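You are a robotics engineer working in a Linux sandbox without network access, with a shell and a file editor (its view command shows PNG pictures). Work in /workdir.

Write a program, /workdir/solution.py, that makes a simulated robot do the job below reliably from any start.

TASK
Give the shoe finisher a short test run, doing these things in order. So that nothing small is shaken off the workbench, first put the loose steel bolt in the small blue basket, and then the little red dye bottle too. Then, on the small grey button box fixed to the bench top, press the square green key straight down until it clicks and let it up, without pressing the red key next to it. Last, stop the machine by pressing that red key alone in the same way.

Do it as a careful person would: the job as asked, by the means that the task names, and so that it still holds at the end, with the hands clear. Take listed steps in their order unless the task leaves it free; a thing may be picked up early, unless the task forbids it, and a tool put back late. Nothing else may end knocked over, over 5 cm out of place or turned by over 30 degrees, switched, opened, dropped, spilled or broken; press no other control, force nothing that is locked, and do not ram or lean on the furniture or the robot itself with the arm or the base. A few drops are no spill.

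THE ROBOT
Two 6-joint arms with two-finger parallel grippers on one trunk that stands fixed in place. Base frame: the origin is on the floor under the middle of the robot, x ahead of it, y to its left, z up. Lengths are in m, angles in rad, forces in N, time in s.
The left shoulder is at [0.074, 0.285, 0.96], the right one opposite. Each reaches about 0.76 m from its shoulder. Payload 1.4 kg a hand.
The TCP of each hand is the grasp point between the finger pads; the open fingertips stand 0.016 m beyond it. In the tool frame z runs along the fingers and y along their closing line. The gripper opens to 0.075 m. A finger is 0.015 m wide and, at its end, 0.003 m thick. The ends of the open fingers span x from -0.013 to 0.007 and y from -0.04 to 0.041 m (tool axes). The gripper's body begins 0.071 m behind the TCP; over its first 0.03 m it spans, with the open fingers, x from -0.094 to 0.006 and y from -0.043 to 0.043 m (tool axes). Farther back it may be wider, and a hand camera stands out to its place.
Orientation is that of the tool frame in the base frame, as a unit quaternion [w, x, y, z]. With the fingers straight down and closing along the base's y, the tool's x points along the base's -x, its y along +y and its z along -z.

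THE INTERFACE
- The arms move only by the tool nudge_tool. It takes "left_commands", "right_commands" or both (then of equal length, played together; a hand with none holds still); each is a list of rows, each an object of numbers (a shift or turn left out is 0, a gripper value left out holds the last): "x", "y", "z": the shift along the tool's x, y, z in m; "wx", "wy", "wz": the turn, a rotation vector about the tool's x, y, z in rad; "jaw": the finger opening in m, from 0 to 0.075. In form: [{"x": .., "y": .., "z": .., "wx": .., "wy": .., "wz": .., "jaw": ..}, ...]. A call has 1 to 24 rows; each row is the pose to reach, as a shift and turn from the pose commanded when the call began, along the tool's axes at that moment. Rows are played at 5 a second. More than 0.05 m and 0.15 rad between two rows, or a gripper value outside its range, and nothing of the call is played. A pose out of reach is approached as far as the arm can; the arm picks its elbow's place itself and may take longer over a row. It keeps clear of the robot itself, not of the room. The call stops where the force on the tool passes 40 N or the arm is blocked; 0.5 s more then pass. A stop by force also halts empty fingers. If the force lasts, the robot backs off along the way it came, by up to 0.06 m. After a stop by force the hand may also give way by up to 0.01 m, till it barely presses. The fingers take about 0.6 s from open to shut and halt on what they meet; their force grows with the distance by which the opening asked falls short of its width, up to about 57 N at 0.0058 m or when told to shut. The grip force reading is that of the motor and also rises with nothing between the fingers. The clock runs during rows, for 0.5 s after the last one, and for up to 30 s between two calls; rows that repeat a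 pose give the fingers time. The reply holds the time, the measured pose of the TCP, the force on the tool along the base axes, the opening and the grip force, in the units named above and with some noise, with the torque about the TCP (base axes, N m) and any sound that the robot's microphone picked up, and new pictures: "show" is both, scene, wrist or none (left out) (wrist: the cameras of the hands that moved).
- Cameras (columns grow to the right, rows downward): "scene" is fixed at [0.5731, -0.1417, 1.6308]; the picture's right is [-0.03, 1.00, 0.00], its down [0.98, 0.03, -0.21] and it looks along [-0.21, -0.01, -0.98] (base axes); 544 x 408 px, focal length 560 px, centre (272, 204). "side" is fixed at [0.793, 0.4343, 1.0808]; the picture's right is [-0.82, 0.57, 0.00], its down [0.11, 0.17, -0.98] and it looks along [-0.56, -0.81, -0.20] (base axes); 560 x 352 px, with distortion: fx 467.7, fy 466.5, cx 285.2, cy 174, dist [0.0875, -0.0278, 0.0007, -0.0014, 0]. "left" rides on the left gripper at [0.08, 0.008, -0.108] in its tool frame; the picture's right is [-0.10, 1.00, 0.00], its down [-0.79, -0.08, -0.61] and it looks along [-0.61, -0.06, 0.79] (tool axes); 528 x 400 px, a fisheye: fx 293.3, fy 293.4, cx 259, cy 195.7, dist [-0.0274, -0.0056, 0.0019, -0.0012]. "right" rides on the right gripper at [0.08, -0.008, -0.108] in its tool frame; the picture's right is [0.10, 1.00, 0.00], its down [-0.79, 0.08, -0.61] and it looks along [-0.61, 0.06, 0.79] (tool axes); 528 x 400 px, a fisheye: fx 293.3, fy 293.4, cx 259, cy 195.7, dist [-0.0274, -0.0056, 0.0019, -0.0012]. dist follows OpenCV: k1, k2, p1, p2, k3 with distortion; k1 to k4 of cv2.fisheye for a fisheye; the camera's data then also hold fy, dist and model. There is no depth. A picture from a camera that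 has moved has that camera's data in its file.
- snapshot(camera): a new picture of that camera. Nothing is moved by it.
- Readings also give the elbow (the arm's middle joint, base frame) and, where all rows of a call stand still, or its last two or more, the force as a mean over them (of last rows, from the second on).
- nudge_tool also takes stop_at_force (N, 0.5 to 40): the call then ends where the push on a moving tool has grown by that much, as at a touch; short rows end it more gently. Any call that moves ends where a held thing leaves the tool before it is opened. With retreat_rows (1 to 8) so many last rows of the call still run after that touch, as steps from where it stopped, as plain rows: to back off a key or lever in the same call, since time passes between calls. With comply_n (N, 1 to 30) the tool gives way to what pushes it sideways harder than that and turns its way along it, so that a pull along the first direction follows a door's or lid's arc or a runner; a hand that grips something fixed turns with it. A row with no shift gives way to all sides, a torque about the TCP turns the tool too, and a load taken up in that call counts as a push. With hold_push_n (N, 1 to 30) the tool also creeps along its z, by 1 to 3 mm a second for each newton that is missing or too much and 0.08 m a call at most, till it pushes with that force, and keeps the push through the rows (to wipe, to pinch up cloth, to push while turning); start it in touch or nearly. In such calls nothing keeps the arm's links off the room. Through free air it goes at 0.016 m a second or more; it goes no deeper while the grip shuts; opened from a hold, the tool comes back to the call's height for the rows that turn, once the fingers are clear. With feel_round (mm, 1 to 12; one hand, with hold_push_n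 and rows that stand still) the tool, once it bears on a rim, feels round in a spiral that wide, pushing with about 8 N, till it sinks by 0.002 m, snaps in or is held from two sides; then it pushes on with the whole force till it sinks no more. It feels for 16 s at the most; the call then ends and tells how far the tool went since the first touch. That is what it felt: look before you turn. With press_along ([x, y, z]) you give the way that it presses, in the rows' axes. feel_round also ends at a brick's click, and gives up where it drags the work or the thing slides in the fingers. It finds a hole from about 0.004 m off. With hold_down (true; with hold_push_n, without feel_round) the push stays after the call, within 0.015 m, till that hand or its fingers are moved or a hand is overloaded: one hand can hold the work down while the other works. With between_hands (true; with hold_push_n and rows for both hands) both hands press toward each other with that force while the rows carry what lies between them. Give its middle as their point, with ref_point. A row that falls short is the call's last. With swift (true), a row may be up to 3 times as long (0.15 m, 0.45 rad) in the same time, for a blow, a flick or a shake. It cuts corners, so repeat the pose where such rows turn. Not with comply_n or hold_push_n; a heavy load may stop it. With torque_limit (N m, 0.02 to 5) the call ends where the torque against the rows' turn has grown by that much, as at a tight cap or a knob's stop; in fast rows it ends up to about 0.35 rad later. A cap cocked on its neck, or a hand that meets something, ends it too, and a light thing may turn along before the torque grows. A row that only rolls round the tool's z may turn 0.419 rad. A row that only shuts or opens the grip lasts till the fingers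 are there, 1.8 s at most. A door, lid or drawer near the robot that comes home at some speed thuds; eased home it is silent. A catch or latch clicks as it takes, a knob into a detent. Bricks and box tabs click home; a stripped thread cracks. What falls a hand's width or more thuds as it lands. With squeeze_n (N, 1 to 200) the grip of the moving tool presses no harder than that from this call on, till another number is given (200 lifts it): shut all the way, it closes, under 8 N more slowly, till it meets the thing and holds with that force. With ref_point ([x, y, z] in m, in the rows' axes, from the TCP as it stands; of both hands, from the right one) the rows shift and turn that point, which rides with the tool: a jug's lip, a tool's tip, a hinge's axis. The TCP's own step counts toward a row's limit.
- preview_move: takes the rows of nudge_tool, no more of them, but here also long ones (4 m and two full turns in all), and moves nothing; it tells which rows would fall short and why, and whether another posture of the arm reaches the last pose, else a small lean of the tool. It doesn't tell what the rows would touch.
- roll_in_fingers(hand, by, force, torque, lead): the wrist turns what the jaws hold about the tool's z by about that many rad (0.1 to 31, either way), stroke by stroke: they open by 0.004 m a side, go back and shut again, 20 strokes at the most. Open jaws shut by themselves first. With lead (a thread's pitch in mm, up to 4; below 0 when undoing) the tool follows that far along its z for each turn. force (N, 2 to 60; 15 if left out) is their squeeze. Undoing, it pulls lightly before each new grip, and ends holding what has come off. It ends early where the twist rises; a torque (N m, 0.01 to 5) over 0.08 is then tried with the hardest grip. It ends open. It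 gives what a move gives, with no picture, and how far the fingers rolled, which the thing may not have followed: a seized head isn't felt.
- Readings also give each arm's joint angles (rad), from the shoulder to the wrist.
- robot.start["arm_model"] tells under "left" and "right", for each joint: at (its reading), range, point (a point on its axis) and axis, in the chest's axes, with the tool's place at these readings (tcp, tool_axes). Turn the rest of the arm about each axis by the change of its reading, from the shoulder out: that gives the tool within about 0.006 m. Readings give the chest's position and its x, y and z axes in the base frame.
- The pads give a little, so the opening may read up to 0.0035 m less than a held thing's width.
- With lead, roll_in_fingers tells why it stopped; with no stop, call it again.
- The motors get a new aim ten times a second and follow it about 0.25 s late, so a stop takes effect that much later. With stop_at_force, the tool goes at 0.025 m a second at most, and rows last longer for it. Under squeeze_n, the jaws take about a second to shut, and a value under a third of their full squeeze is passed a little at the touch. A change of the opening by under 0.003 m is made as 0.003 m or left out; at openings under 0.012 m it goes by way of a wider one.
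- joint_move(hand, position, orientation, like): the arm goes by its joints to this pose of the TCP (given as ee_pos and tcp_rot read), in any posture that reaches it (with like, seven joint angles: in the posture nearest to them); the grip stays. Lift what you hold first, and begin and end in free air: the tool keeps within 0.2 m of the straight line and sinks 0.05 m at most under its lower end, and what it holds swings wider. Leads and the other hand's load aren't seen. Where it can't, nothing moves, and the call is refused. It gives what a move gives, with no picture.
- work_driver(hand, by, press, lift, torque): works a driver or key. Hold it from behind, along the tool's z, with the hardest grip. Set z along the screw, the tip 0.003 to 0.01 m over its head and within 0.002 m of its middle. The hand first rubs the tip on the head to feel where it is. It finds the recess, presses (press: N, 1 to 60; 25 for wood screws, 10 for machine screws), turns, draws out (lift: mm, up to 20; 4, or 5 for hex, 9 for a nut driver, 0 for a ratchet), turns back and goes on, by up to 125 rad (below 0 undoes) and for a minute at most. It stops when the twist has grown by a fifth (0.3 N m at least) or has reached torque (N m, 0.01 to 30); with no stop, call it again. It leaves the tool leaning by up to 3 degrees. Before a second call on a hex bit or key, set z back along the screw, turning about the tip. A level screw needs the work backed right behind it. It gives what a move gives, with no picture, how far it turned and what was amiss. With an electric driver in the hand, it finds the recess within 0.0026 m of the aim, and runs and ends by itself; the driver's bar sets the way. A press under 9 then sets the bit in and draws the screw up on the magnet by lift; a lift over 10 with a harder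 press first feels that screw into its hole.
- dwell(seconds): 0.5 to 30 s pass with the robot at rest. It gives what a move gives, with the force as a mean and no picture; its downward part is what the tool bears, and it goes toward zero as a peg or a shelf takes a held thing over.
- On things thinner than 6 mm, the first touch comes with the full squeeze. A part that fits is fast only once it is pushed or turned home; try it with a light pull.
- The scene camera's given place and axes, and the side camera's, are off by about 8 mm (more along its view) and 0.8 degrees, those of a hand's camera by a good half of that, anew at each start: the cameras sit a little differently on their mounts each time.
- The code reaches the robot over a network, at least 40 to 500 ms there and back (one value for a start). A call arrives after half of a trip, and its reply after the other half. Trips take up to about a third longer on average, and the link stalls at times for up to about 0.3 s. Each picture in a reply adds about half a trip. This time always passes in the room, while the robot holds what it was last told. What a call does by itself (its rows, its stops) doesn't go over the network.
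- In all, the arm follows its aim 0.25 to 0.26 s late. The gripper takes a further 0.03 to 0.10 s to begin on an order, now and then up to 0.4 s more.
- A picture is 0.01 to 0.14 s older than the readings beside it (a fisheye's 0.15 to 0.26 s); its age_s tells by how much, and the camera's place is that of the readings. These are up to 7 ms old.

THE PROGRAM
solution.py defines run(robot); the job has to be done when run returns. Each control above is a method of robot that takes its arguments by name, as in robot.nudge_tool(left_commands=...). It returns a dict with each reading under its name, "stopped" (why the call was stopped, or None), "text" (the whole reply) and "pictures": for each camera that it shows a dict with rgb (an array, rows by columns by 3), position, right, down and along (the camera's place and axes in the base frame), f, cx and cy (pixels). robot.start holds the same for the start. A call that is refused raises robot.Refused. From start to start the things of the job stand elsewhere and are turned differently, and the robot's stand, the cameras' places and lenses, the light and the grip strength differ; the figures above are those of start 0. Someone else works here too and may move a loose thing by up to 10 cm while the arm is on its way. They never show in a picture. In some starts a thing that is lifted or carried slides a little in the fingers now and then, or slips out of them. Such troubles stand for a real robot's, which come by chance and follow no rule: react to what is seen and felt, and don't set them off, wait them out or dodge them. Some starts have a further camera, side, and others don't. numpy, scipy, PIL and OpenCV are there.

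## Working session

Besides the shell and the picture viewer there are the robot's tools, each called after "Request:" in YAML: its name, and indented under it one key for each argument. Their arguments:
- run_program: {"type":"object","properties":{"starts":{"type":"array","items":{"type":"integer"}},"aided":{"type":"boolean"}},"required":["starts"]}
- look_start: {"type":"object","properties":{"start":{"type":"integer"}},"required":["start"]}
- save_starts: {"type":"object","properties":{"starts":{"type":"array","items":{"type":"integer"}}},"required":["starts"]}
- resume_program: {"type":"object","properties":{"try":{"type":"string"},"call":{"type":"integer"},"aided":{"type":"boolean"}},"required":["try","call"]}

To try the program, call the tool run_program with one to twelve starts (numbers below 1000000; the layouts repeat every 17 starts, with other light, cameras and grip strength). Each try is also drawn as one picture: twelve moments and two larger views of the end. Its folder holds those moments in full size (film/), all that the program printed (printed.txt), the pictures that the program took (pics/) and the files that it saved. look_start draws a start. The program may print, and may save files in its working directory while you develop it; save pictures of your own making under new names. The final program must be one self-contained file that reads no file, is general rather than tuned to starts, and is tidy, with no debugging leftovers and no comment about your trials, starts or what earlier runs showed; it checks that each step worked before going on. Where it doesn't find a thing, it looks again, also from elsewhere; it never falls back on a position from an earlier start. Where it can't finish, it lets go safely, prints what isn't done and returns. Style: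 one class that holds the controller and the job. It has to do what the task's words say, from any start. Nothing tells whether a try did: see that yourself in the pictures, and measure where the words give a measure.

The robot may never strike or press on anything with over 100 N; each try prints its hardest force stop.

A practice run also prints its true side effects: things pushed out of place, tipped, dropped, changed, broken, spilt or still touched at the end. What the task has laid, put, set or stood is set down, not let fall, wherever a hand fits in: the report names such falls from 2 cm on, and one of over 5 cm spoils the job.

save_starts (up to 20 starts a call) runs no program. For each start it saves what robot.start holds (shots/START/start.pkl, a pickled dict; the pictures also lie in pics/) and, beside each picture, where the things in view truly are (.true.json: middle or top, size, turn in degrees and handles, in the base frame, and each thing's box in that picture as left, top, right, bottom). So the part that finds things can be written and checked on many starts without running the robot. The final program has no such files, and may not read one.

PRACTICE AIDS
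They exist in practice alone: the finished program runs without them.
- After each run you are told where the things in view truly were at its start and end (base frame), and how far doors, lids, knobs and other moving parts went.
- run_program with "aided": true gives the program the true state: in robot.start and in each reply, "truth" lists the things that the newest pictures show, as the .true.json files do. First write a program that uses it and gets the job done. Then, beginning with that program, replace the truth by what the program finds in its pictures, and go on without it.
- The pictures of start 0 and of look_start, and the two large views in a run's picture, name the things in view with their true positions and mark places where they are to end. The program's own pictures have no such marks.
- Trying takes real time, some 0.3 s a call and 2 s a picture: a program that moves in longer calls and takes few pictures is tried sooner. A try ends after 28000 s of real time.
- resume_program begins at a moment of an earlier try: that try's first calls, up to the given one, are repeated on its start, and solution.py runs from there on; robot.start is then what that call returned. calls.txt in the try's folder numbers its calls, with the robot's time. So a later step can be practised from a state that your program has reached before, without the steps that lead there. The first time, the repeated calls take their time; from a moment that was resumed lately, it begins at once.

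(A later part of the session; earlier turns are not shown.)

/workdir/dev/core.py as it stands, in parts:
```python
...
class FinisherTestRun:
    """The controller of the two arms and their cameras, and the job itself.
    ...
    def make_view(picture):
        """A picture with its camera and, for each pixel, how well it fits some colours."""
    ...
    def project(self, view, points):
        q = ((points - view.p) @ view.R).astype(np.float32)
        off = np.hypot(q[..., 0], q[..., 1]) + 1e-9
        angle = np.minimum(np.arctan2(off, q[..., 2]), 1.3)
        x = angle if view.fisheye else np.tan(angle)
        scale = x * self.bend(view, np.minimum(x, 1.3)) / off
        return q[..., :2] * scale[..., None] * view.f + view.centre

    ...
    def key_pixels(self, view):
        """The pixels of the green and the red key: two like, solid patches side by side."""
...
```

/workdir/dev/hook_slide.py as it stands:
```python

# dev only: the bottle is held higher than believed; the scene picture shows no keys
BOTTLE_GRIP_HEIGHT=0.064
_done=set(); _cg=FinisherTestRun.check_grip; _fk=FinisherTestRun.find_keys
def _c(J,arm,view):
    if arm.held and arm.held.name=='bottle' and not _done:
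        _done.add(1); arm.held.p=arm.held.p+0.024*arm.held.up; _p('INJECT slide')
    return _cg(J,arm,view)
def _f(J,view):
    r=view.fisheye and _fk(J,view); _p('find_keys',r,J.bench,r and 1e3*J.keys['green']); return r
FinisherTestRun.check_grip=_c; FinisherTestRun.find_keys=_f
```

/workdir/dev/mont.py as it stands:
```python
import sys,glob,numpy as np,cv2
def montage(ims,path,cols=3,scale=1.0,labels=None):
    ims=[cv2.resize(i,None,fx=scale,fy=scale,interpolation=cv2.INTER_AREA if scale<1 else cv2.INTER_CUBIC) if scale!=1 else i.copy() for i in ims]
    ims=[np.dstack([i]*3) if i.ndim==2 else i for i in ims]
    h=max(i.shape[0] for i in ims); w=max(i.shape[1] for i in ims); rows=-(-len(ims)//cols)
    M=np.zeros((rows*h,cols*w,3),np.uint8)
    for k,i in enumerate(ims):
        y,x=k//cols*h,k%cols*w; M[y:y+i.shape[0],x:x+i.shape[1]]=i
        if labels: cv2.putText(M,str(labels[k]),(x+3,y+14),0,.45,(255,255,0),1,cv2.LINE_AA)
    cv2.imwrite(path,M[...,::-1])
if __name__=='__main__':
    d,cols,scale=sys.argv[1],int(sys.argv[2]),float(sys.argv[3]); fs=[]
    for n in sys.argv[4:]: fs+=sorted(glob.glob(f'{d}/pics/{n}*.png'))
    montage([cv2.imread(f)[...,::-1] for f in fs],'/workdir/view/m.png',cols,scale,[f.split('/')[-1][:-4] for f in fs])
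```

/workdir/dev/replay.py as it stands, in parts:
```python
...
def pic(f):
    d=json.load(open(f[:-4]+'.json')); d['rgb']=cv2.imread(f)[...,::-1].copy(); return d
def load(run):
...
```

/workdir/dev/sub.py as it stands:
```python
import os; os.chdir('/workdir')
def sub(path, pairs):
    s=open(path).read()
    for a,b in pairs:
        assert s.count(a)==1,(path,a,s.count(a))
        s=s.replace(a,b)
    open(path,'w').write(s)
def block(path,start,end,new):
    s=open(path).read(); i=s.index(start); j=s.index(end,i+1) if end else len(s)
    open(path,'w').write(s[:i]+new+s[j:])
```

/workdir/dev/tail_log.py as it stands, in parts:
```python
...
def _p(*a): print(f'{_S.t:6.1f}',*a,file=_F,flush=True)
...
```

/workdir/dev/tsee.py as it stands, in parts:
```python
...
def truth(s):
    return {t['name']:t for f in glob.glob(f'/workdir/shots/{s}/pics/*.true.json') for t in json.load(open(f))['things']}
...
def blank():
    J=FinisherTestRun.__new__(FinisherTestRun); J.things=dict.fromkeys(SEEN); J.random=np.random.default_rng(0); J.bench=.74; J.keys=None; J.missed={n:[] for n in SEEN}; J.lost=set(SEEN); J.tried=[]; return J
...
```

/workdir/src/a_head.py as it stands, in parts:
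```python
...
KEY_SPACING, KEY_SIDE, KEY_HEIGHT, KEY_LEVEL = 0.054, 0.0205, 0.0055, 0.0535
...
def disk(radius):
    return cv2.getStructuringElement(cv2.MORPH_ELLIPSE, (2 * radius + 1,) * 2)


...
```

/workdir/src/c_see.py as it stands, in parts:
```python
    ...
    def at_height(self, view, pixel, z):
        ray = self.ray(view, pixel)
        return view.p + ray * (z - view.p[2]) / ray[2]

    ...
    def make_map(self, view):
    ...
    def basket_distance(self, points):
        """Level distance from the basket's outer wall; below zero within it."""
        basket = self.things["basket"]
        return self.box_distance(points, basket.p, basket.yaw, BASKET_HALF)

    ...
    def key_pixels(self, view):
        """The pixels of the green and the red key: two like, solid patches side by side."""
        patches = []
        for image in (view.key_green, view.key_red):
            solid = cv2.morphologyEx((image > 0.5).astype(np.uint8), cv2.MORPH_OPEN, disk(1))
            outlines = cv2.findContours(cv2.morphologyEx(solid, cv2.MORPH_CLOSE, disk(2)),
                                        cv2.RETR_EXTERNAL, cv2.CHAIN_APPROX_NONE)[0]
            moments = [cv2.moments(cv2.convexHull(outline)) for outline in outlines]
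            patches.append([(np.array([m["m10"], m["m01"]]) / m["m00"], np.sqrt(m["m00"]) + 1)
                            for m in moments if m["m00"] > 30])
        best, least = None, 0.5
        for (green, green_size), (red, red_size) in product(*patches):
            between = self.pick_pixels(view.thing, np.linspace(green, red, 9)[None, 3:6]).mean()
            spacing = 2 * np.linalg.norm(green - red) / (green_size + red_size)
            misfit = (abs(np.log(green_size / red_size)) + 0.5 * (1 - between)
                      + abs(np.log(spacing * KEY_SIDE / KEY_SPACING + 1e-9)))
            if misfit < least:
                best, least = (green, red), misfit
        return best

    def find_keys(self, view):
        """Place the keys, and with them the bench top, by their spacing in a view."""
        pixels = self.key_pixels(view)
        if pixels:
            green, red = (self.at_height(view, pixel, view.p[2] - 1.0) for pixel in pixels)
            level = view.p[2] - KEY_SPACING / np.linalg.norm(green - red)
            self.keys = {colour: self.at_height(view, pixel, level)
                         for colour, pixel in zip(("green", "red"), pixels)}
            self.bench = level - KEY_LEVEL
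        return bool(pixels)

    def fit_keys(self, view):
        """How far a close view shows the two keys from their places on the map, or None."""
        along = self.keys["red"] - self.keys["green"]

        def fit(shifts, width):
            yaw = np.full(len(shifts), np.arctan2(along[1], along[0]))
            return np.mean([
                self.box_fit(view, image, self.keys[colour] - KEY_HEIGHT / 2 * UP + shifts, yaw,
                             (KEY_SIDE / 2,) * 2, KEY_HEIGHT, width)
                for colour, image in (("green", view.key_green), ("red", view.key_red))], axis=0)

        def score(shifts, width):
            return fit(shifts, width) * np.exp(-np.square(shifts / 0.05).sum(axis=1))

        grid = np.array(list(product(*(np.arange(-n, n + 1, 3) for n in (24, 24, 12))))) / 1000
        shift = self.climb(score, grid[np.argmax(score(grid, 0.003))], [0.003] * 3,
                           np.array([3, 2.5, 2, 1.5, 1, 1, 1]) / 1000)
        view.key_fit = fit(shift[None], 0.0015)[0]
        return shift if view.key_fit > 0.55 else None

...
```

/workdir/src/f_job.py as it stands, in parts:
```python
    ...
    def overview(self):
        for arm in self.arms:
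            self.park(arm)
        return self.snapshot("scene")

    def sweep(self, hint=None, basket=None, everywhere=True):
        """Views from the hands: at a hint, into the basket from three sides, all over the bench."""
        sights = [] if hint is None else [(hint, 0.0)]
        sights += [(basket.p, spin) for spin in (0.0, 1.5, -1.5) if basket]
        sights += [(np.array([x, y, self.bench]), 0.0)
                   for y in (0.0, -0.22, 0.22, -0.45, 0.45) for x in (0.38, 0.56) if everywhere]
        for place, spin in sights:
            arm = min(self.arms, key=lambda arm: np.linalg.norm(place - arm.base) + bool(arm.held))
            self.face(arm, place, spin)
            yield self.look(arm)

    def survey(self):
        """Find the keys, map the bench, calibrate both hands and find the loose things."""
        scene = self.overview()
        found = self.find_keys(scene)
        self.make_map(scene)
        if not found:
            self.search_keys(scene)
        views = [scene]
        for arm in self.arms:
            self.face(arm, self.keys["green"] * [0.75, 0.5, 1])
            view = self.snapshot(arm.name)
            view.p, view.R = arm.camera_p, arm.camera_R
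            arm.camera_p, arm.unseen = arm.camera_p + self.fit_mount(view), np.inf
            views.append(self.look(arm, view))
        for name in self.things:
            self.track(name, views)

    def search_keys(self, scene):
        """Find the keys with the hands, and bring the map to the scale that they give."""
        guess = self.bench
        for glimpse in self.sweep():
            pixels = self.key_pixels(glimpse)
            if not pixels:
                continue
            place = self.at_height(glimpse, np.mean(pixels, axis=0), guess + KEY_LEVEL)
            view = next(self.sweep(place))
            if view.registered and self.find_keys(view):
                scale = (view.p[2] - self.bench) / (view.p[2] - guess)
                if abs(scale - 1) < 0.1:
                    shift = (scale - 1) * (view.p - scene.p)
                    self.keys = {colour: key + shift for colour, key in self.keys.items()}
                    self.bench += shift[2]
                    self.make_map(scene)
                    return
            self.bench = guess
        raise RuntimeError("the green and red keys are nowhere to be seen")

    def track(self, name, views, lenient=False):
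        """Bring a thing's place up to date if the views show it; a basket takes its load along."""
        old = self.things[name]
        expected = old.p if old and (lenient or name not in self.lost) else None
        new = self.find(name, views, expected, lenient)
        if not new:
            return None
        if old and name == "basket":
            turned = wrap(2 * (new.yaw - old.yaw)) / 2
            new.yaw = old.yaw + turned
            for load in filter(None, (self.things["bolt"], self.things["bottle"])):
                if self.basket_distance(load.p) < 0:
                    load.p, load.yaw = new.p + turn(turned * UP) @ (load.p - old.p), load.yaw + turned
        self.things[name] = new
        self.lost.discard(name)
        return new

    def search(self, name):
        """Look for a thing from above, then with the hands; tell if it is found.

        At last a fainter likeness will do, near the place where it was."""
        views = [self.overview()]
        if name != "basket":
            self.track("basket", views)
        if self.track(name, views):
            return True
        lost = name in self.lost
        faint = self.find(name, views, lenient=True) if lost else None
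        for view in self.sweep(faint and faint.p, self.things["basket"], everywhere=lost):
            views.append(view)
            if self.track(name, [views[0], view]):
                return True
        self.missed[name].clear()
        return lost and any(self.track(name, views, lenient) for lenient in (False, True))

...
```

Request:
run_program:
  starts: [2]
  aided: true

```text
start 2: the program ran to its end; ended at 58 s after 34 calls; force stops 0; side effects: none; picture: runs/019_start2/film.png
truly, at the start (base frame, m): bolt middle [0.522, 0.212, 0.746], turned -54.0 degrees; small basket middle [0.46, 0.112, 0.777], turned -107.0 degrees; small dye bottle middle [0.47, 0.26, 0.776], turned 90.0 degrees; green bench button middle [0.559, -0.043, 0.793], slid to -0.0 (shut 0.0, open 0.005); red bench button middle [0.559, -0.097, 0.793], slid to -0.0 (shut 0.0, open 0.005); bottle cap middle [0.47, 0.26, 0.808], turned 90.0 degrees; red isolator switch middle [0.595, -0.199, 0.84], turned to 90.0 degrees (shut 0.0, open 90.0); top narrow drawer middle [0.401, -0.095, 0.601], slid to 0.0 (shut 0.0, open 0.27); horsehair shoe brush middle [0.588, 0.578, 0.76], turned -180.0 degrees; scouring sponge middle [0.605, 0.495, 0.756]; polish tin lid middle [0.595, 0.39, 0.756], turned -90.0 degrees
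truly, at the end (base frame, m): bolt middle [0.522, 0.212, 0.746], turned -54.0 degrees; small basket middle [0.46, 0.112, 0.777], turned -107.0 degrees; small dye bottle middle [0.47, 0.26, 0.776], turned 90.0 degrees; green bench button middle [0.559, -0.043, 0.793], slid to -0.0 (shut 0.0, open 0.005); red bench button middle [0.559, -0.097, 0.793], slid to -0.0 (shut 0.0, open 0.005); bottle cap middle [0.47, 0.26, 0.808], turned 90.0 degrees; polish tin lid middle [0.595, 0.39, 0.756], turned -90.0 degrees; polish tin middle [0.595, 0.39, 0.749], turned -90.0 degrees
truly, parts that move: green bench button slides from 0 (shut) to 5 (open) mm: -0 at the start, -0 to -0 on the way, -0 at the end; red bench button slides from 0 (shut) to 5 (open) mm: -0 at the start, -0 to -0 on the way, -0 at the end; red isolator switch turns from 0 (shut) to 90 (open) degrees: 90 at the start, 90 to 90 on the way, 90 at the end; top narrow drawer slides from 0 (shut) to 270 (open) mm: 0 at the start, 0 to 0 on the way, 0 at the end; sole heel turns from 0 (shut) to 50 (open) degrees: 0 at the start, 0 to 0 on the way, 0 at the end; sole waist turns from 0 (shut) to 50 (open) degrees: -0 at the start, -0 to -0 on the way, -0 at the end; sole ball turns from 0 (shut) to 50 (open) degrees: 0 at the start, 0 to 0 on the way, 0 at the end; sole toe turns from 0 (shut) to 50 (open) degrees: -0 at the start, -0 to -0 on the way, -0 at the end
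Stopped: the green and red keys are nowhere to be seen. Not done: put the bolt in the basket, put the dye bottle in the basket, press the green key, press the red key.
```

```bash
cd /workdir && cut -c1-150 runs/019_start2/log.txt | head -50; python - <<'E'
import cv2,glob,numpy as np
f=sorted(glob.glob('/workdir/runs/019_start2/pics/*.png'))
f=[x for x in f if ('left' in x or 'right' in x) and '/000' not in x][:9]
print(f)
im=[cv2.resize(cv2.imread(x),(396,300)) for x in f]
cv2.imwrite('/workdir/view/m.png',np.vstack([np.hstack(im[:3]),np.hstack(im[3:6]),np.hstack(im[6:9])]))
E
```

```text
   0.0 SURVEY
   1.7   #1 move l [250.  419.9 243.5] err [0.1 0.6 0.9] 0.2d Fz 3.1 gap 74.9
   4.9   #2 move r [ 250.  -420.1  243.5] err [-1.1  0.8 -3.1] 0.7d Fz -1.8 gap 74.9
   4.9 find_keys False 0.7565999999999999 False
   8.5   #4 move l [307.   68.4 210. ] err [-0.1  0.7 -2.4] 0.2d Fz -0.8 gap 74.9
   8.5   #5 look l cc 0.88  d [25.8 26.1 -4.6] tip 185.6
  10.7   #6 move l [437.3  73.6 210. ] err [-0.6 -3.8  1.5] 0.4d Fz -0.1 gap 74.9
  10.7   #7 look l cc 0.78  d [-0.6 -1.5 -1.5] tip 192.3
  14.5   #8 move l [250.  419.9 243.5] err [-0.   1.7 -0.7] 0.3d Fz -2.4 gap 74.9
  16.7   #9 move r [ 292.8 -241.8  210. ] err [ 1.2 -0.2  1.4] 0.4d Fz -0.5 gap 74.9
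  16.7   #10 look r cc 0.93  d [26.6 22.2 12.8] tip 207.1
  19.1   #11 move r [ 461.3 -235.8  210. ] err [-0.1  0.7  0.1] 0.3d Fz -1.5 gap 74.9
  19.1   #12 look r cc 0.92  d [-3.8  1.1  4.2] tip 196.7
  21.5   #13 move r [ 456.  -108.4  210. ] err [2.8 0.4 1.5] 0.6d Fz 0.3 gap 74.9
  21.5   #14 look r cc 0.83  d [-1.  -2.5 -1.2] tip 192.6
  21.5 find_keys False 0.7565999999999999 False
  25.0   #15 move r [ 250.  -420.1  243.5] err [ 0.3 -0.3 -2. ] 0.2d Fz -1.6 gap 74.9
  27.3   #16 move l [292.9 241.8 210. ] err [ 0.7 -0.5  1.2] 0.5d Fz -0.7 gap 74.9
  27.3   #17 look l cc 0.82  d [-4.9 -4.3  4.4] tip 198.8
  30.0   #18 move l [461.3 235.8 210. ] err [-1.5 -0.3 -0.6] 0.3d Fz -1.5 gap 74.9
  30.0   #19 look l cc 0.74  d [ 2.  -2.8  1.2] tip 192.9
  33.3   #20 move l [250.  419.9 243.5] err [-1.   0.6  3. ] 1.0d Fz -1.1 gap 74.9
  36.5   #21 move r [ 454.7 -105.6  210. ] err [-1.4 -2.2  2.9] 0.4d Fz -1.3 gap 74.9
  36.5   #22 look r cc 0.82  d [ 0.2 -1.2 -0.4] tip 194.9
  36.5 find_keys False 0.7565999999999999 False
  40.0   #23 move r [ 289.4 -407.6  210. ] err [ 0.9 -0.3 -1.7] 0.2d Fz -1.9 gap 74.9
  40.0   #24 look r cc 0.88  d [ 4.2  1.5 -0.4] tip 191.1
  43.4   #25 move r [ 455.7 -107.8  210. ] err [-0.1  2.5 -0.7] 0.3d Fz -0.9 gap 74.9
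  43.4   #26 look r cc 0.81  d [-4.1 -1.5  0.2] tip 192.0
  43.4 find_keys False 0.7565999999999999 False
  47.1   #27 move r [ 464.2 -421.3  210. ] err [ 2.1  0.9 -0.1] 0.3d Fz -1.6 gap 74.9
  47.1   #28 look r cc 0.89  d [2.  3.5 2.9] tip 194.9
  49.9   #29 move r [ 250.  -420.1  243.5] err [1.7 0.7 3.1] 0.7d Fz 1.9 gap 74.9
  51.9   #30 move l [289.5 407.5 210. ] err [-1.  -0.4 -3.1] 1.1d Fz -1.1 gap 74.9
  51.9   #31 look l cc 0.84  d [-4.4 -8.8  0.9] tip 190.4
  54.6   #32 move l [464.2 421.2 210. ] err [4.8 1.6 2.9] 0.9d Fz 1.2 gap 74.9
  54.6   #33 look l cc 0.70  d [1.6 4.5 5. ] tip 199.6
  54.6 EXC survey the green and red keys are nowhere to be seen
  54.6 WITHDRAW
  57.5   #34 move l [250.  419.9 243.5] err [ 0.2 -0.3  0.6] 0.8d Fz 1.7 gap 74.9
  57.5 cpu 4
['/workdir/runs/019_start2/pics/005_left.png', '/workdir/runs/019_start2/pics/008_left.png', '/workdir/runs/019_start2/pics/012_right.png', '/workdir/runs/019_start2/pics/014_right.png', '/workdir/runs/019_start2/pics/016_right.png', '/workdir/runs/019_start2/pics/020_left.png', '/workdir/runs/019_start2/pics/022_left.png', '/workdir/runs/019_start2/pics/027_right.png', '/workdir/runs/019_start2/pics/029_right.png']
```

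View /workdir/view/m.png

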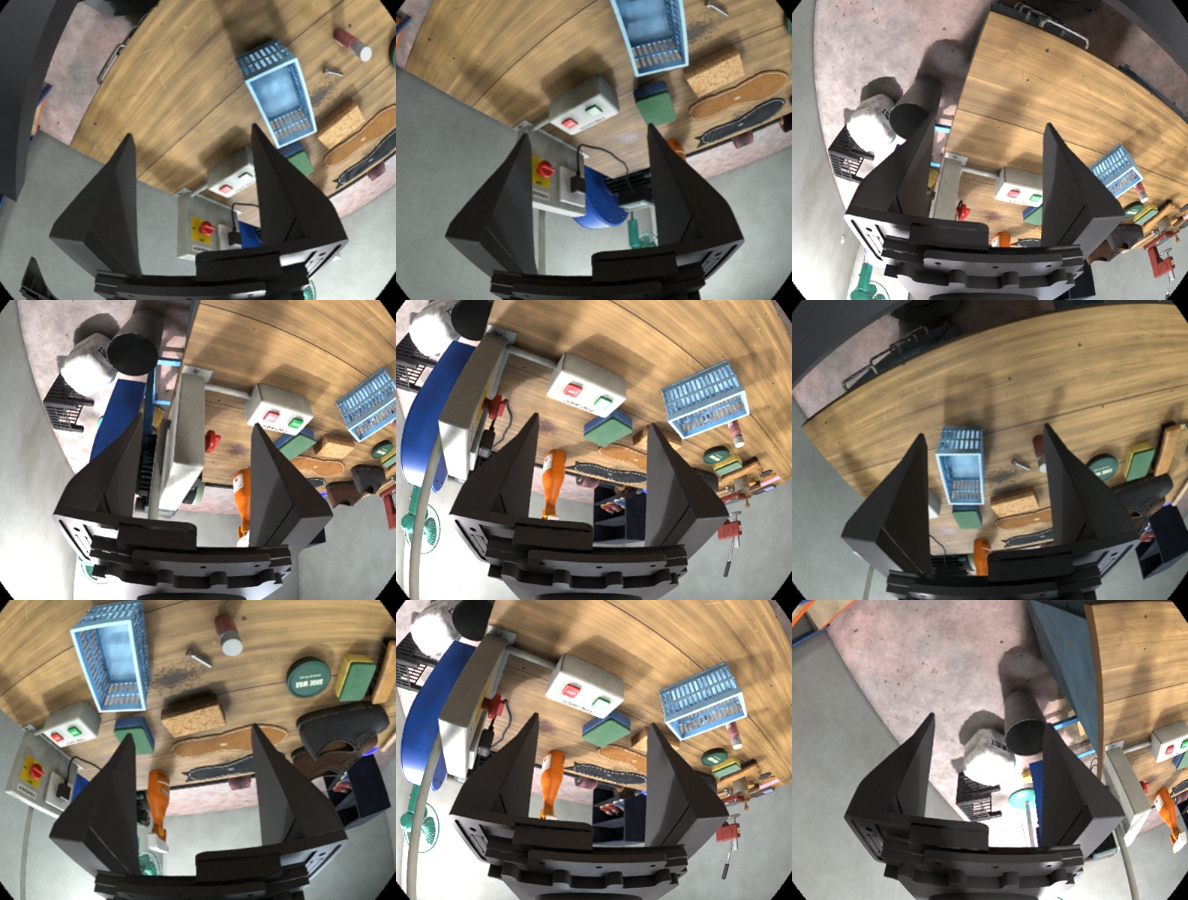

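```bash
cd /workdir && cat > dev/tkeyzoom.py <<'E'
import sys; sys.path.insert(0,'/workdir/dev')
from replay import *
J=FinisherTestRun.__new__(FinisherTestRun)
rows=[]
for f,(cx,cy) in [('008_left',(250,155)),('014_right',(375,150)),('016_right',(260,125)),('003_scene',None)]:
    w=J.make_view(pic(f'/workdir/runs/019_start2/pics/{f}.png')) if not isinstance(cx,type(None)) else None
    c=lambda im:cv2.resize(im[cy-35:cy+35,cx-55:cx+55],None,fx=4,fy=4,interpolation=cv2.INTER_NEAREST)
    m=np.dstack([w.key_red,w.key_green,0*w.key_red])*255
    rows.append(np.vstack([c(w.rgb),c(m)])); print(f,J.key_pixels(w))
    if f=='016_right': break
cv2.imwrite('/workdir/view/m.png',np.hstack(rows)[...,::-1])
E
python dev/tkeyzoom.py
```

```text
008_left None
014_right (array([394., 164.]), array([361.7, 152.7]))
016_right None[ WARN:0@0.304] global loadsave.cpp:1063 imwrite_ Unsupported depth image for selected encoder is fallbacked to CV_8U.
```

View /workdir/view/m.png

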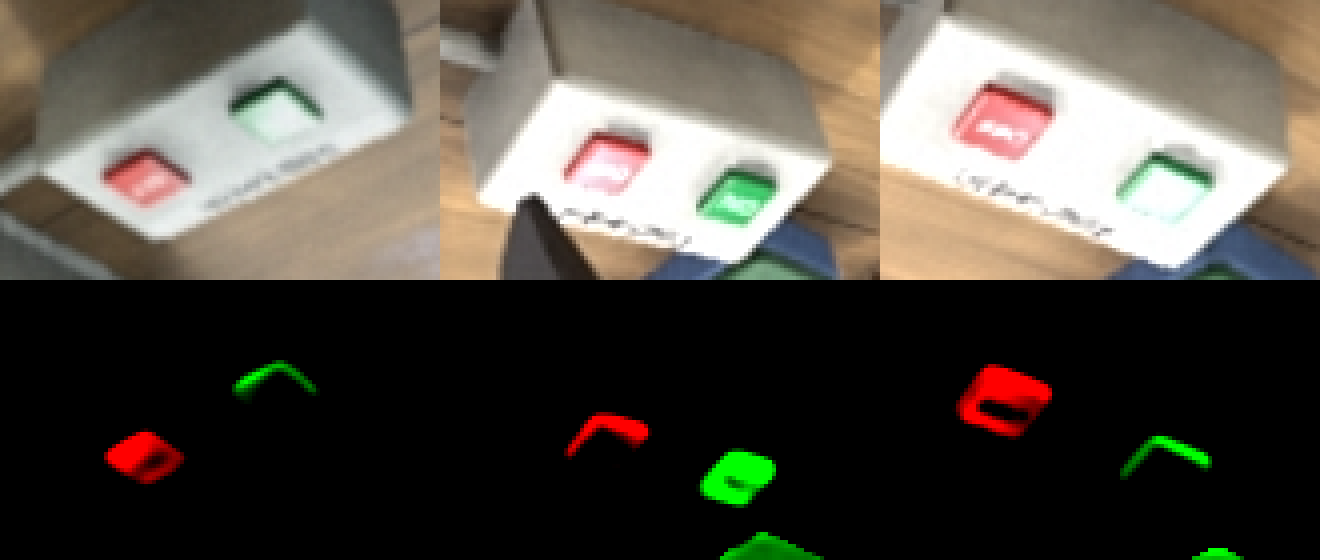

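Request:
save_starts:
  starts: [2000,2001,2002,2003,2004,2005,2006,2007,2008,2009,2010,2011,2012,2013,2014,2015,2016,2017,2018,2019]

```text
shots/2000: start.pkl, pics/000_scene.true.json, pics/000_right.true.json, pics/000_left.true.json, pics/000_side.true.json
shots/2001: start.pkl, pics/000_scene.true.json, pics/000_right.true.json, pics/000_left.true.json, pics/000_side.true.json
shots/2002: start.pkl, pics/000_scene.true.json, pics/000_right.true.json, pics/000_left.true.json, pics/000_side.true.json
shots/2003: start.pkl, pics/000_scene.true.json, pics/000_right.true.json, pics/000_left.true.json, pics/000_side.true.json
shots/2004: start.pkl, pics/000_scene.true.json, pics/000_right.true.json, pics/000_left.true.json, pics/000_side.true.json
shots/2005: start.pkl, pics/000_scene.true.json, pics/000_right.true.json, pics/000_left.true.json, pics/000_side.true.json
shots/2006: start.pkl, pics/000_scene.true.json, pics/000_right.true.json, pics/000_left.true.json, pics/000_side.true.json
shots/2007: start.pkl, pics/000_scene.true.json, pics/000_right.true.json, pics/000_left.true.json, pics/000_side.true.json
shots/2008: start.pkl, pics/000_scene.true.json, pics/000_right.true.json, pics/000_left.true.json, pics/000_side.true.json
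shots/2009: start.pkl, pics/000_scene.true.json, pics/000_right.true.json, pics/000_left.true.json, pics/000_side.true.json
shots/2010: start.pkl, pics/000_scene.true.json, pics/000_right.true.json, pics/000_left.true.json, pics/000_side.true.json
shots/2011: start.pkl, pics/000_scene.true.json, pics/000_right.true.json, pics/000_left.true.json, pics/000_side.true.json
shots/2012: start.pkl, pics/000_scene.true.json, pics/000_right.true.json, pics/000_left.true.json, pics/000_side.true.json
shots/2013: start.pkl, pics/000_scene.true.json, pics/000_right.true.json, pics/000_left.true.json, pics/000_side.true.json
shots/2014: start.pkl, pics/000_scene.true.json, pics/000_right.true.json, pics/000_left.true.json, pics/000_side.true.json
shots/2015: start.pkl, pics/000_scene.true.json, pics/000_right.true.json, pics/000_left.true.json, pics/000_side.true.json
shots/2016: start.pkl, pics/000_scene.true.json, pics/000_right.true.json, pics/000_left.true.json, pics/000_side.true.json
shots/2017: start.pkl, pics/000_scene.true.json, pics/000_right.true.json, pics/000_left.true.json, pics/000_side.true.json
shots/2018: start.pkl, pics/000_scene.true.json, pics/000_right.true.json, pics/000_left.true.json, pics/000_side.true.json
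shots/2019: start.pkl, pics/000_scene.true.json, pics/000_right.true.json, pics/000_left.true.json, pics/000_side.true.json
```

```bash
cd /workdir && cat dev/tsee.py; ls shots | wc -l; ls shots/3 shots/3/pics
```

```text
import os,pickle,sys,time,json,glob; sys.path.insert(0,'/workdir/dev')
from core import *
np.set_printoptions(linewidth=200,suppress=True,precision=0)
def truth(s):
    return {t['name']:t for f in glob.glob(f'/workdir/shots/{s}/pics/*.true.json') for t in json.load(open(f))['things']}
NM={'bolt':'bolt','bottle':'small dye bottle','basket':'small basket'}
def blank():
    J=FinisherTestRun.__new__(FinisherTestRun); J.things=dict.fromkeys(SEEN); J.random=np.random.default_rng(0); J.bench=.74; J.keys=None; J.missed={n:[] for n in SEEN}; J.lost=set(SEEN); J.tried=[]; return J
if __name__=='__main__':
  for s in range(int(sys.argv[1]),int(sys.argv[2])):
    r=pickle.load(open(f'/workdir/shots/{s}/start.pkl','rb')); T=truth(s); J=blank()
    v=J.make_view(r['pictures']['scene']); k=J.key_pixels(v); o=f'{s:2d} '
    if not k: print(s,'NO KEYS'); continue
    h,w=v.light.shape; edge=min(min(u[0],u[1],w-u[0],h-u[1]) for u in k)
    g,rd=[J.at_height(v,u,.7935) for u in k]; J.bench=v.p[2]-(v.p[2]-.7935)*.054/np.linalg.norm(g-rd)-.0535
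    g,rd=[J.at_height(v,u,J.bench+.0535) for u in k]; off=(g-T['green bench button']['centre'])[:2]; J.keys={'green':g,'red':rd}
    J.make_map(v); views=[v]; o+=f'{J.bench:.3f} e{edge:.0f} {1e3*off}'
    for n in ('basket','bolt','bottle'):
        f=J.things[n]=J.find(n,views); t=T.get(NM[n])
        if not f: o+=f' | {n} NONE'; continue
        e=np.linalg.norm((f.p-t["centre"])[:2]-off)*1e3 if t else -1
        o+=f' | {f.score:.2f} {e:.0f}'+('!!!' if e>12 else '')+('' if n!='bottle' or f.upright else ' LYING')
    print(o)
80
shots/3:
pics
start.pkl

shots/3/pics:
000_left.json
000_left.png
000_left.true.json
000_right.json
000_right.png
000_right.true.json
000_scene.json
000_scene.png
000_scene.true.json
000_side.json
000_side.png
000_side.true.json
```

Request:
save_starts:
  starts: [2020,2021,2022,2023,2024,2025,2026,2027,2028,2029,2030,2031,2032,2033,2034,2035,2036,2037,2038,2039]

```text
shots/2020: start.pkl, pics/000_scene.true.json, pics/000_right.true.json, pics/000_left.true.json, pics/000_side.true.json
shots/2021: start.pkl, pics/000_scene.true.json, pics/000_right.true.json, pics/000_left.true.json, pics/000_side.true.json
shots/2022: start.pkl, pics/000_scene.true.json, pics/000_right.true.json, pics/000_left.true.json, pics/000_side.true.json
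shots/2023: start.pkl, pics/000_scene.true.json, pics/000_right.true.json, pics/000_left.true.json, pics/000_side.true.json
shots/2024: start.pkl, pics/000_scene.true.json, pics/000_right.true.json, pics/000_left.true.json, pics/000_side.true.json
shots/2025: start.pkl, pics/000_scene.true.json, pics/000_right.true.json, pics/000_left.true.json, pics/000_side.true.json
shots/2026: start.pkl, pics/000_scene.true.json, pics/000_right.true.json, pics/000_left.true.json, pics/000_side.true.json
shots/2027: start.pkl, pics/000_scene.true.json, pics/000_right.true.json, pics/000_left.true.json, pics/000_side.true.json
shots/2028: start.pkl, pics/000_scene.true.json, pics/000_right.true.json, pics/000_left.true.json, pics/000_side.true.json
shots/2029: start.pkl, pics/000_scene.true.json, pics/000_right.true.json, pics/000_left.true.json, pics/000_side.true.json
shots/2030: start.pkl, pics/000_scene.true.json, pics/000_right.true.json, pics/000_left.true.json, pics/000_side.true.json
shots/2031: start.pkl, pics/000_scene.true.json, pics/000_right.true.json, pics/000_left.true.json, pics/000_side.true.json
shots/2032: start.pkl, pics/000_scene.true.json, pics/000_right.true.json, pics/000_left.true.json, pics/000_side.true.json
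shots/2033: start.pkl, pics/000_scene.true.json, pics/000_right.true.json, pics/000_left.true.json, pics/000_side.true.json
shots/2034: start.pkl, pics/000_scene.true.json, pics/000_right.true.json, pics/000_left.true.json, pics/000_side.true.json
shots/2035: start.pkl, pics/000_scene.true.json, pics/000_right.true.json, pics/000_left.true.json, pics/000_side.true.json
shots/2036: start.pkl, pics/000_scene.true.json, pics/000_right.true.json, pics/000_left.true.json, pics/000_side.true.json
shots/2037: start.pkl, pics/000_scene.true.json, pics/000_right.true.json, pics/000_left.true.json, pics/000_side.true.json
shots/2038: start.pkl, pics/000_scene.true.json, pics/000_right.true.json, pics/000_left.true.json, pics/000_side.true.json
shots/2039: start.pkl, pics/000_scene.true.json, pics/000_right.true.json, pics/000_left.true.json, pics/000_side.true.json
```

Request:
save_starts:
  starts: [2040,2041,2042,2043,2044,2045,2046,2047,2048,2049,2050,2051,2052,2053,2054,2055,2056,2057,2058,2059]

```text
shots/2040: start.pkl, pics/000_scene.true.json, pics/000_right.true.json, pics/000_left.true.json, pics/000_side.true.json
shots/2041: start.pkl, pics/000_scene.true.json, pics/000_right.true.json, pics/000_left.true.json, pics/000_side.true.json
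shots/2042: start.pkl, pics/000_scene.true.json, pics/000_right.true.json, pics/000_left.true.json, pics/000_side.true.json
shots/2043: start.pkl, pics/000_scene.true.json, pics/000_right.true.json, pics/000_left.true.json, pics/000_side.true.json
shots/2044: start.pkl, pics/000_scene.true.json, pics/000_right.true.json, pics/000_left.true.json, pics/000_side.true.json
shots/2045: start.pkl, pics/000_scene.true.json, pics/000_right.true.json, pics/000_left.true.json, pics/000_side.true.json
shots/2046: start.pkl, pics/000_scene.true.json, pics/000_right.true.json, pics/000_left.true.json, pics/000_side.true.json
shots/2047: start.pkl, pics/000_scene.true.json, pics/000_right.true.json, pics/000_left.true.json, pics/000_side.true.json
shots/2048: start.pkl, pics/000_scene.true.json, pics/000_right.true.json, pics/000_left.true.json, pics/000_side.true.json
shots/2049: start.pkl, pics/000_scene.true.json, pics/000_right.true.json, pics/000_left.true.json, pics/000_side.true.json
shots/2050: start.pkl, pics/000_scene.true.json, pics/000_right.true.json, pics/000_left.true.json, pics/000_side.true.json
shots/2051: start.pkl, pics/000_scene.true.json, pics/000_right.true.json, pics/000_left.true.json, pics/000_side.true.json
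shots/2052: start.pkl, pics/000_scene.true.json, pics/000_right.true.json, pics/000_left.true.json, pics/000_side.true.json
shots/2053: start.pkl, pics/000_scene.true.json, pics/000_right.true.json, pics/000_left.true.json, pics/000_side.true.json
shots/2054: start.pkl, pics/000_scene.true.json, pics/000_right.true.json, pics/000_left.true.json, pics/000_side.true.json
shots/2055: start.pkl, pics/000_scene.true.json, pics/000_right.true.json, pics/000_left.true.json, pics/000_side.true.json
shots/2056: start.pkl, pics/000_scene.true.json, pics/000_right.true.json, pics/000_left.true.json, pics/000_side.true.json
shots/2057: start.pkl, pics/000_scene.true.json, pics/000_right.true.json, pics/000_left.true.json, pics/000_side.true.json
shots/2058: start.pkl, pics/000_scene.true.json, pics/000_right.true.json, pics/000_left.true.json, pics/000_side.true.json
shots/2059: start.pkl, pics/000_scene.true.json, pics/000_right.true.json, pics/000_left.true.json, pics/000_side.true.json
```

```bash
cd /workdir && python dev/tsee.py 2000 2060 2>&1
```

```text
2000 0.734 e101 [-4. 10.] | 0.87 2 | 0.84 8 | 0.76 5
2001 0.725 e72 [ 1. -6.] | 1.00 1 | 0.96 3 | 0.74 2
2002 0.728 e132 [ 3. -5.] | 0.98 1 | 0.90 1 | 0.82 1
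2003 0.727 e154 [-8. -2.] | 0.50 2 | 0.97 6 | 0.69 8
2004 0.735 e166 [-2. -2.] | 0.98 2 | 1.00 3 | 0.59 5
2005 0.727 e114 [-14.  -2.] | 0.69 2 | 0.95 1 | 0.73 2
2006 0.753 e128 [ 6. -8.] | 0.65 1 | 0.96 1 | 0.74 3
2007 0.735 e45 [ 1. -3.] | 0.99 3 | 0.96 3 | 0.77 3
2008 0.737 e65 [3. 0.] | 0.98 2 | 0.97 2 | 0.75 4
2009 0.735 e134 [-12.  -4.] | 0.97 4 | 0.60 267!!! | 0.72 5
2010 0.730 e163 [-10.  -2.] | 0.99 5 | 0.93 2 | 0.73 3
2011 0.739 e36 [  8. -12.] | 0.99 1 | 0.98 2 | 0.80 1
2012 0.734 e147 [-6.  6.] | 0.94 1 | 0.98 4 | 0.78 4
2013 0.740 e56 [ 7. -1.] | 1.00 3 | 0.98 4 | 0.67 1
2014 0.728 e74 [-7.  8.] | 1.00 3 | 0.93 3 | 0.78 5
2015 0.738 e59 [ 2. -1.] | 0.94 1 | bolt NONE | 0.86 3
2016 0.762 e114 [3. 5.] | 1.00 3 | 0.66 1 | 0.75 1
2017 0.734 e137 [31. -4.] | 0.88 6 | 0.75 9 | 0.58 6
2018 0.734 e52 [10. -0.] | 0.96 4 | 0.93 2 | 0.81 3
2019 0.725 e147 [17.  8.] | 0.91 4 | 0.99 2 | 0.81 2
2020 0.729 e57 [-1.  7.] | 1.00 1 | 0.96 2 | 0.79 5
2021 0.752 e152 [-7. 16.] | 0.76 4 | 0.99 2 | 0.70 4
2022 0.761 e87 [23.  8.] | 1.00 2 | 0.70 6 | 0.79 1
2023 0.745 e37 [1. 5.] | 0.87 3 | 0.92 1 | 0.78 1
2024 0.753 e114 [ 22. -11.] | 0.46 1 | 0.99 2 | 0.68 1
2025 0.745 e67 [-11.  -6.] | 1.00 3 | 0.97 4 | 0.75 4
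2026 0.746 e92 [  7. -16.] | 0.98 2 | 0.95 1 | 0.70 1
2027 0.744 e152 [10. -4.] | 1.00 1 | 0.91 4 | 0.75 3
2028 0.745 e41 [2. 1.] | 0.85 3 | 0.96 2 | 0.75 2
2029 0.748 e42 [-3. -2.] | 1.00 3 | 0.99 4 | 0.79 2
2030 0.752 e124 [-6.  5.] | 0.99 4 | 0.95 3 | 0.74 3
2031 0.744 e102 [-0. -6.] | 0.97 3 | 0.89 2 | 0.75 4
2032 0.750 e171 [ 3. -0.] | 1.00 2 | 0.95 2 | 0.74 2
2033 0.748 e145 [ -0. -20.] | 0.97 2 | 0.93 1 | 0.71 3
2034 0.741 e160 [ 0. -2.] | 0.84 1 | 0.79 1 | 0.74 1
2035 0.738 e54 [-9.  7.] | 0.99 3 | 0.95 5 | 0.83 2
2036 0.747 e106 [12. 12.] | 0.90 2 | 0.91 3 | 0.82 0
2037 0.749 e146 [-2.  2.] | 1.00 3 | bolt NONE | 0.75 2
2038 0.740 e145 [-5. -6.] | 0.90 2 | 0.98 1 | 0.69 1
2039 0.729 e82 [-17.  15.] | 1.00 1 | 0.92 3 | 0.78 3
2040 0.741 e34 [7. 4.] | 0.85 5 | 0.93 3 | 0.79 1
2041 0.733 e56 [4. 3.] | 0.76 3 | 0.94 2 | 0.78 1
2042 0.753 e109 [ 1. -9.] | 0.89 3 | 0.86 4 | 0.81 3
2043 0.741 e39 [-1.  1.] | 1.00 2 | 0.98 1 | 0.76 2
2044 0.755 e101 [12. 18.] | 0.87 3 | 0.91 3 | 0.72 0
2045 0.724 e138 [  5. -13.] | 0.73 2 | 0.99 2 | 0.67 4
2046 0.738 e148 [1. 9.] | 0.95 0 | 0.99 2 | 0.79 1
2047 0.722 e104 [-2. -0.] | 1.00 1 | 0.96 1 | 0.69 1
2048 0.729 e93 [-10. -10.] | 0.99 1 | 0.93 2 | 0.84 1
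2049 0.733 e153 [ 1. 17.] | 0.88 1 | 0.77 3 | 0.82 1
2050 0.740 e106 [-2. -4.] | 0.72 4 | 0.95 3 | 0.74 3
2051 0.728 e133 [ 3. -8.] | 0.79 3 | 0.83 6 | 0.78 4
2052 0.747 e72 [15.  1.] | 0.99 1 | 0.93 1 | 0.78 1
2053 0.742 e110 [-10.  -5.] | 0.93 6 | 0.91 5 | 0.84 3
2054 0.740 e36 [ 5. -3.] | 1.00 2 | 0.97 2 | 0.76 3
2055 0.743 e106 [ 7. 13.] | 0.80 3 | 0.99 0 | 0.66 2
2056 0.733 e129 [1. 0.] | 0.33 3 | 0.91 2 | 0.82 2
2057 0.729 e114 [-3.  1.] | 0.35 2 | 0.86 1 | 0.72 2
2058 0.730 e53 [ 6. -7.] | 0.99 2 | 0.95 3 | 0.74 2
2059 0.744 e155 [-11.  11.] | 0.96 4 | 0.90 4 | 0.74 4
```

```bash
cd /workdir && cat > dev/tweak.py <<'E'
import sys; sys.path.insert(0,'/workdir/dev')
from tsee import *
from mont import montage
res=[]
for s in list(range(60))+list(range(2000,2060)):
    r=pickle.load(open(f'/workdir/shots/{s}/start.pkl','rb')); J=blank(); v=J.make_view(r['pictures']['scene']); k=J.key_pixels(v)
    a=[]
    for u,im in zip(k,(v.key_green,v.key_red)):
        x,y=np.rint(u).astype(int); a.append(im[y-12:y+13,x-12:x+13].sum())
    sp=np.linalg.norm(k[0]-k[1]); res.append((min(a)/(sp*KEY_SIDE/KEY_SPACING)**2,s,np.mean(k,axis=0)))
res.sort(key=lambda x:x[0]); print([(round(float(a),2),s) for a,s,_ in res[:8]],res[60][0])
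ims=[];lab=[]
def crop(s,c,h=40):
    rgb=pickle.load(open(f'/workdir/shots/{s}/start.pkl','rb'))['pictures']['scene']['rgb']; P=np.pad(rgb,((80,80),(80,80),(0,0))); x,y=np.rint(c).astype(int)+80
    ims.append(cv2.resize(P[y-h:y+h,x-h:x+h],(280,280),interpolation=cv2.INTER_CUBIC)); lab.append(str(s))
for a,s,c in res[:4]: crop(s,c)
for s,n in [(2009,'bolt'),(2015,'bolt'),(2037,'bolt'),(2016,'bolt'),(2056,'small basket'),(2057,'small basket'),(2024,'small basket'),(2004,'small dye bottle')]:
    t=[t for t in json.load(open(f'/workdir/shots/{s}/pics/000_scene.true.json'))['things'] if t['name']==n]
    r=pickle.load(open(f'/workdir/shots/{s}/start.pkl','rb')); J=blank(); v=J.make_view(r['pictures']['scene'])
    crop(s,J.project(v,np.array(truth(s)[n]['centre'])),70 if 'bask' in n else 45); print(s,n,bool(t))
montage(ims,'/workdir/view/m.png',4,1,lab)
E
python dev/tweak.py
```

```text
[(0.78, 2019), (0.8, 2050), (0.84, 2009), (0.86, 22), (0.91, 14), (0.92, 19), (0.93, 58), (0.94, 2004)] 1.1012727153205604
2009 bolt True
2015 bolt True
2037 bolt True
2016 bolt True
2056 small basket True
2057 small basket True
2024 small basket True
2004 small dye bottle True
```

View /workdir/view/m.png

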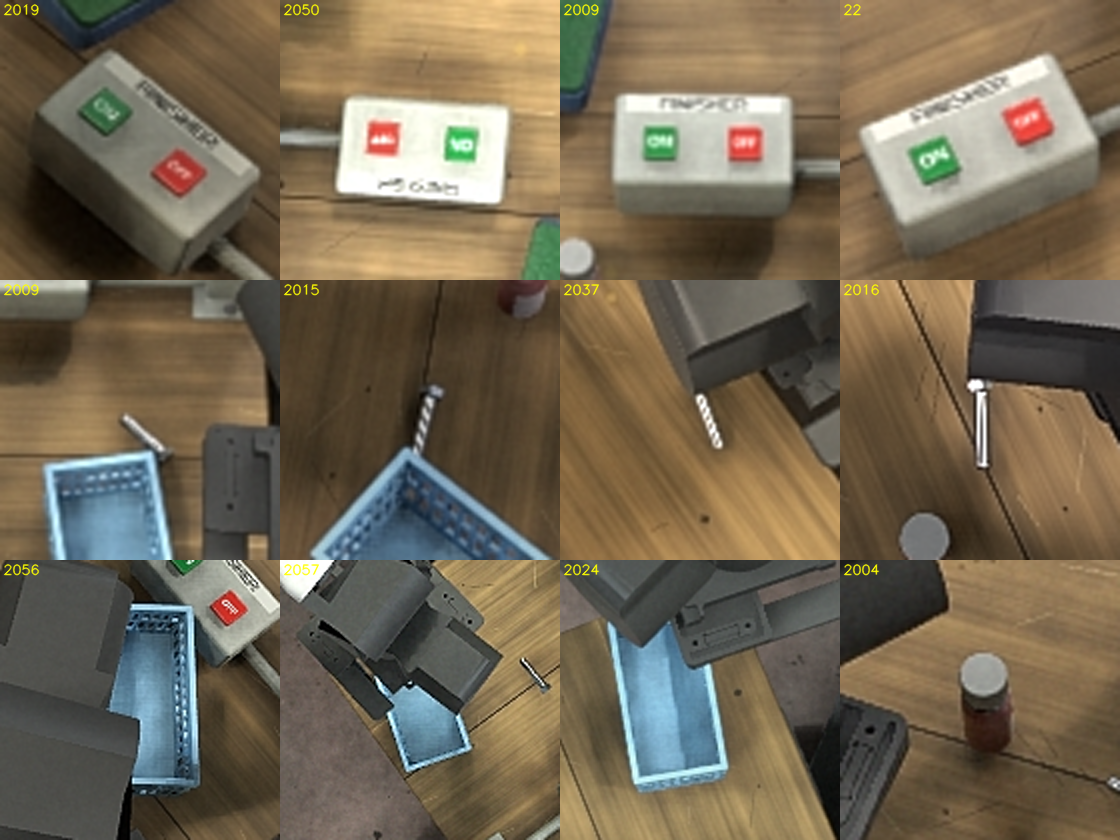

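```bash
cd /workdir && cat > dev/tsolid.py <<'E'
import sys; sys.path.insert(0,'/workdir/dev')
from tsee import *
from replay import pic
def sol(v):
    k=J.key_pixels(v); o=[]
    for u,image in zip(k,(v.key_green,v.key_red)):
        solid = cv2.morphologyEx((image > 0.5).astype(np.uint8), cv2.MORPH_OPEN, disk(1))
        outl = cv2.findContours(cv2.morphologyEx(solid, cv2.MORPH_CLOSE, disk(2)),cv2.RETR_EXTERNAL, cv2.CHAIN_APPROX_NONE)[0]
        c=min(outl,key=lambda c:np.linalg.norm(c[:,0].mean(0)-u)); o.append(cv2.contourArea(c)/cv2.contourArea(cv2.convexHull(c)))
    return min(o)
J=blank(); res=[]
for s in list(range(60))+list(range(2000,2060)):
    r=pickle.load(open(f'/workdir/shots/{s}/start.pkl','rb')); res.append((round(sol(J.make_view(r['pictures']['scene'])),2),s))
print(sorted(res)[:8])
print(sol(J.make_view(pic('/workdir/runs/019_start2/pics/014_right.png'))),sol(J.make_view(pic('/workdir/runs/018_start2/pics/008_left.png'))))
E
python dev/tsolid.py
```

```text
[(0.9, 27), (0.9, 2050), (0.9, 2059), (0.92, 22), (0.92, 53), (0.92, 2044), (0.92, 2054), (0.92, 2058)]
0.5161290322580645 0.9543010752688172
```

```bash
cd /workdir && python - <<'E'
import sys; sys.path.insert(0,'dev')
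from sub import *
block('src/f_job.py','    def sweep(self','        for place, spin in sights:','''    def sweep(self, hint=None, around=None, everywhere=True):
        """Views from the hands: at a hint, at a place from three sides, all over the bench."""
        sights = [] if hint is None else [(hint, 0.0)]
        sights += [(around, spin) for spin in (0.0, 1.5, -1.5) if around is not None]
        sights += [(np.array([x, y, self.bench]), 0.0)
                   for y in (0.0, -0.22, 0.22, -0.45, 0.45) for x in (0.38, 0.56) if everywhere]
''')
block('src/f_job.py','    def survey(self):','        views = [scene]','''    def survey(self):
        """Find the keys, map the bench, calibrate both hands and find the loose things."""
        scene = self.overview()
        green, red = self.find_keys(scene) or self.search_keys(scene)
        self.keys, self.bench = {"green": green, "red": red}, green[2] - KEY_LEVEL
        self.make_map(scene)
''')
block('src/f_job.py','    def search_keys(','    def track(','''    def search_keys(self, scene):
        """Find the keys with the hands, on a map whose guessed scale their spacing corrects."""
        self.make_map(scene)
        for glimpse in filter(None, map(self.find_keys, self.sweep())):
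            sightings = []
            for view in self.sweep(around=np.mean(glimpse, axis=0), everywhere=False):
                keys = self.find_keys(view) if view.registered else None
                if keys:
                    scale = (view.p[2] - keys[0][2] + KEY_LEVEL) / (view.p[2] - self.bench)
                    if abs(scale - 1) < 0.1:
                        sightings.append(np.array(keys) + (scale - 1) * (view.p - scene.p))
            if sightings:
                return np.median(sightings, axis=0)
        raise RuntimeError("the green and red keys are nowhere to be seen")

''')
sub('src/f_job.py',[('''        for view in self.sweep(faint and faint.p, self.things["basket"], everywhere=lost):''',
'''        basket = self.things["basket"]
        for view in self.sweep(faint and faint.p, basket and basket.p, everywhere=lost):''')])
block('src/c_see.py','    def find_keys(self','    def fit_keys(','''    def find_keys(self, view):
        """The places of the green and the red key, by their spacing in a view, or None."""
        pixels = self.key_pixels(view)
        if not pixels:
            return None
        green, red = (self.at_height(view, pixel, view.p[2] - 1.0) for pixel in pixels)
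        level = view.p[2] - KEY_SPACING / np.linalg.norm(green - red)
        return [self.at_height(view, pixel, level) for pixel in pixels]

''')
sub('src/c_see.py',[('''                            for m in moments if m["m00"] > 30])''','''                            for m, outline in zip(moments, outlines)
                            if 30 < m["m00"] < 1.4 * cv2.contourArea(outline)])''')])
sub('dev/hook_slide.py',[("_p('find_keys',r,J.bench,r and 1e3*J.keys['green'])","_p('find_keys',J.bench,r and 1e3*np.array(r).ravel())")])
E
python dev/build.py dev/hook_slide.py && python dev/tsolid.py
```

```text
[(0.9, 27), (0.9, 2050), (0.9, 2059), (0.92, 22), (0.92, 53), (0.92, 2044), (0.92, 2054), (0.92, 2058)]Traceback (most recent call last):
  File "/workdir/dev/tsolid.py", line 15, in <module>
    print(sol(J.make_view(pic('/workdir/runs/019_start2/pics/014_right.png'))),sol(J.make_view(pic('/workdir/runs/018_start2/pics/008_left.png'))))
          ~~~^^^^^^^^^^^^^^^^^^^^^^^^^^^^^^^^^^^^^^^^^^^^^^^^^^^^^^^^^^^^^^^^^
  File "/workdir/dev/tsolid.py", line 6, in sol
    for u,image in zip(k,(v.key_green,v.key_red)):
                   ~~~^^^^^^^^^^^^^^^^^^^^^^^^^^^
TypeError: 'NoneType' object is not iterable
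```

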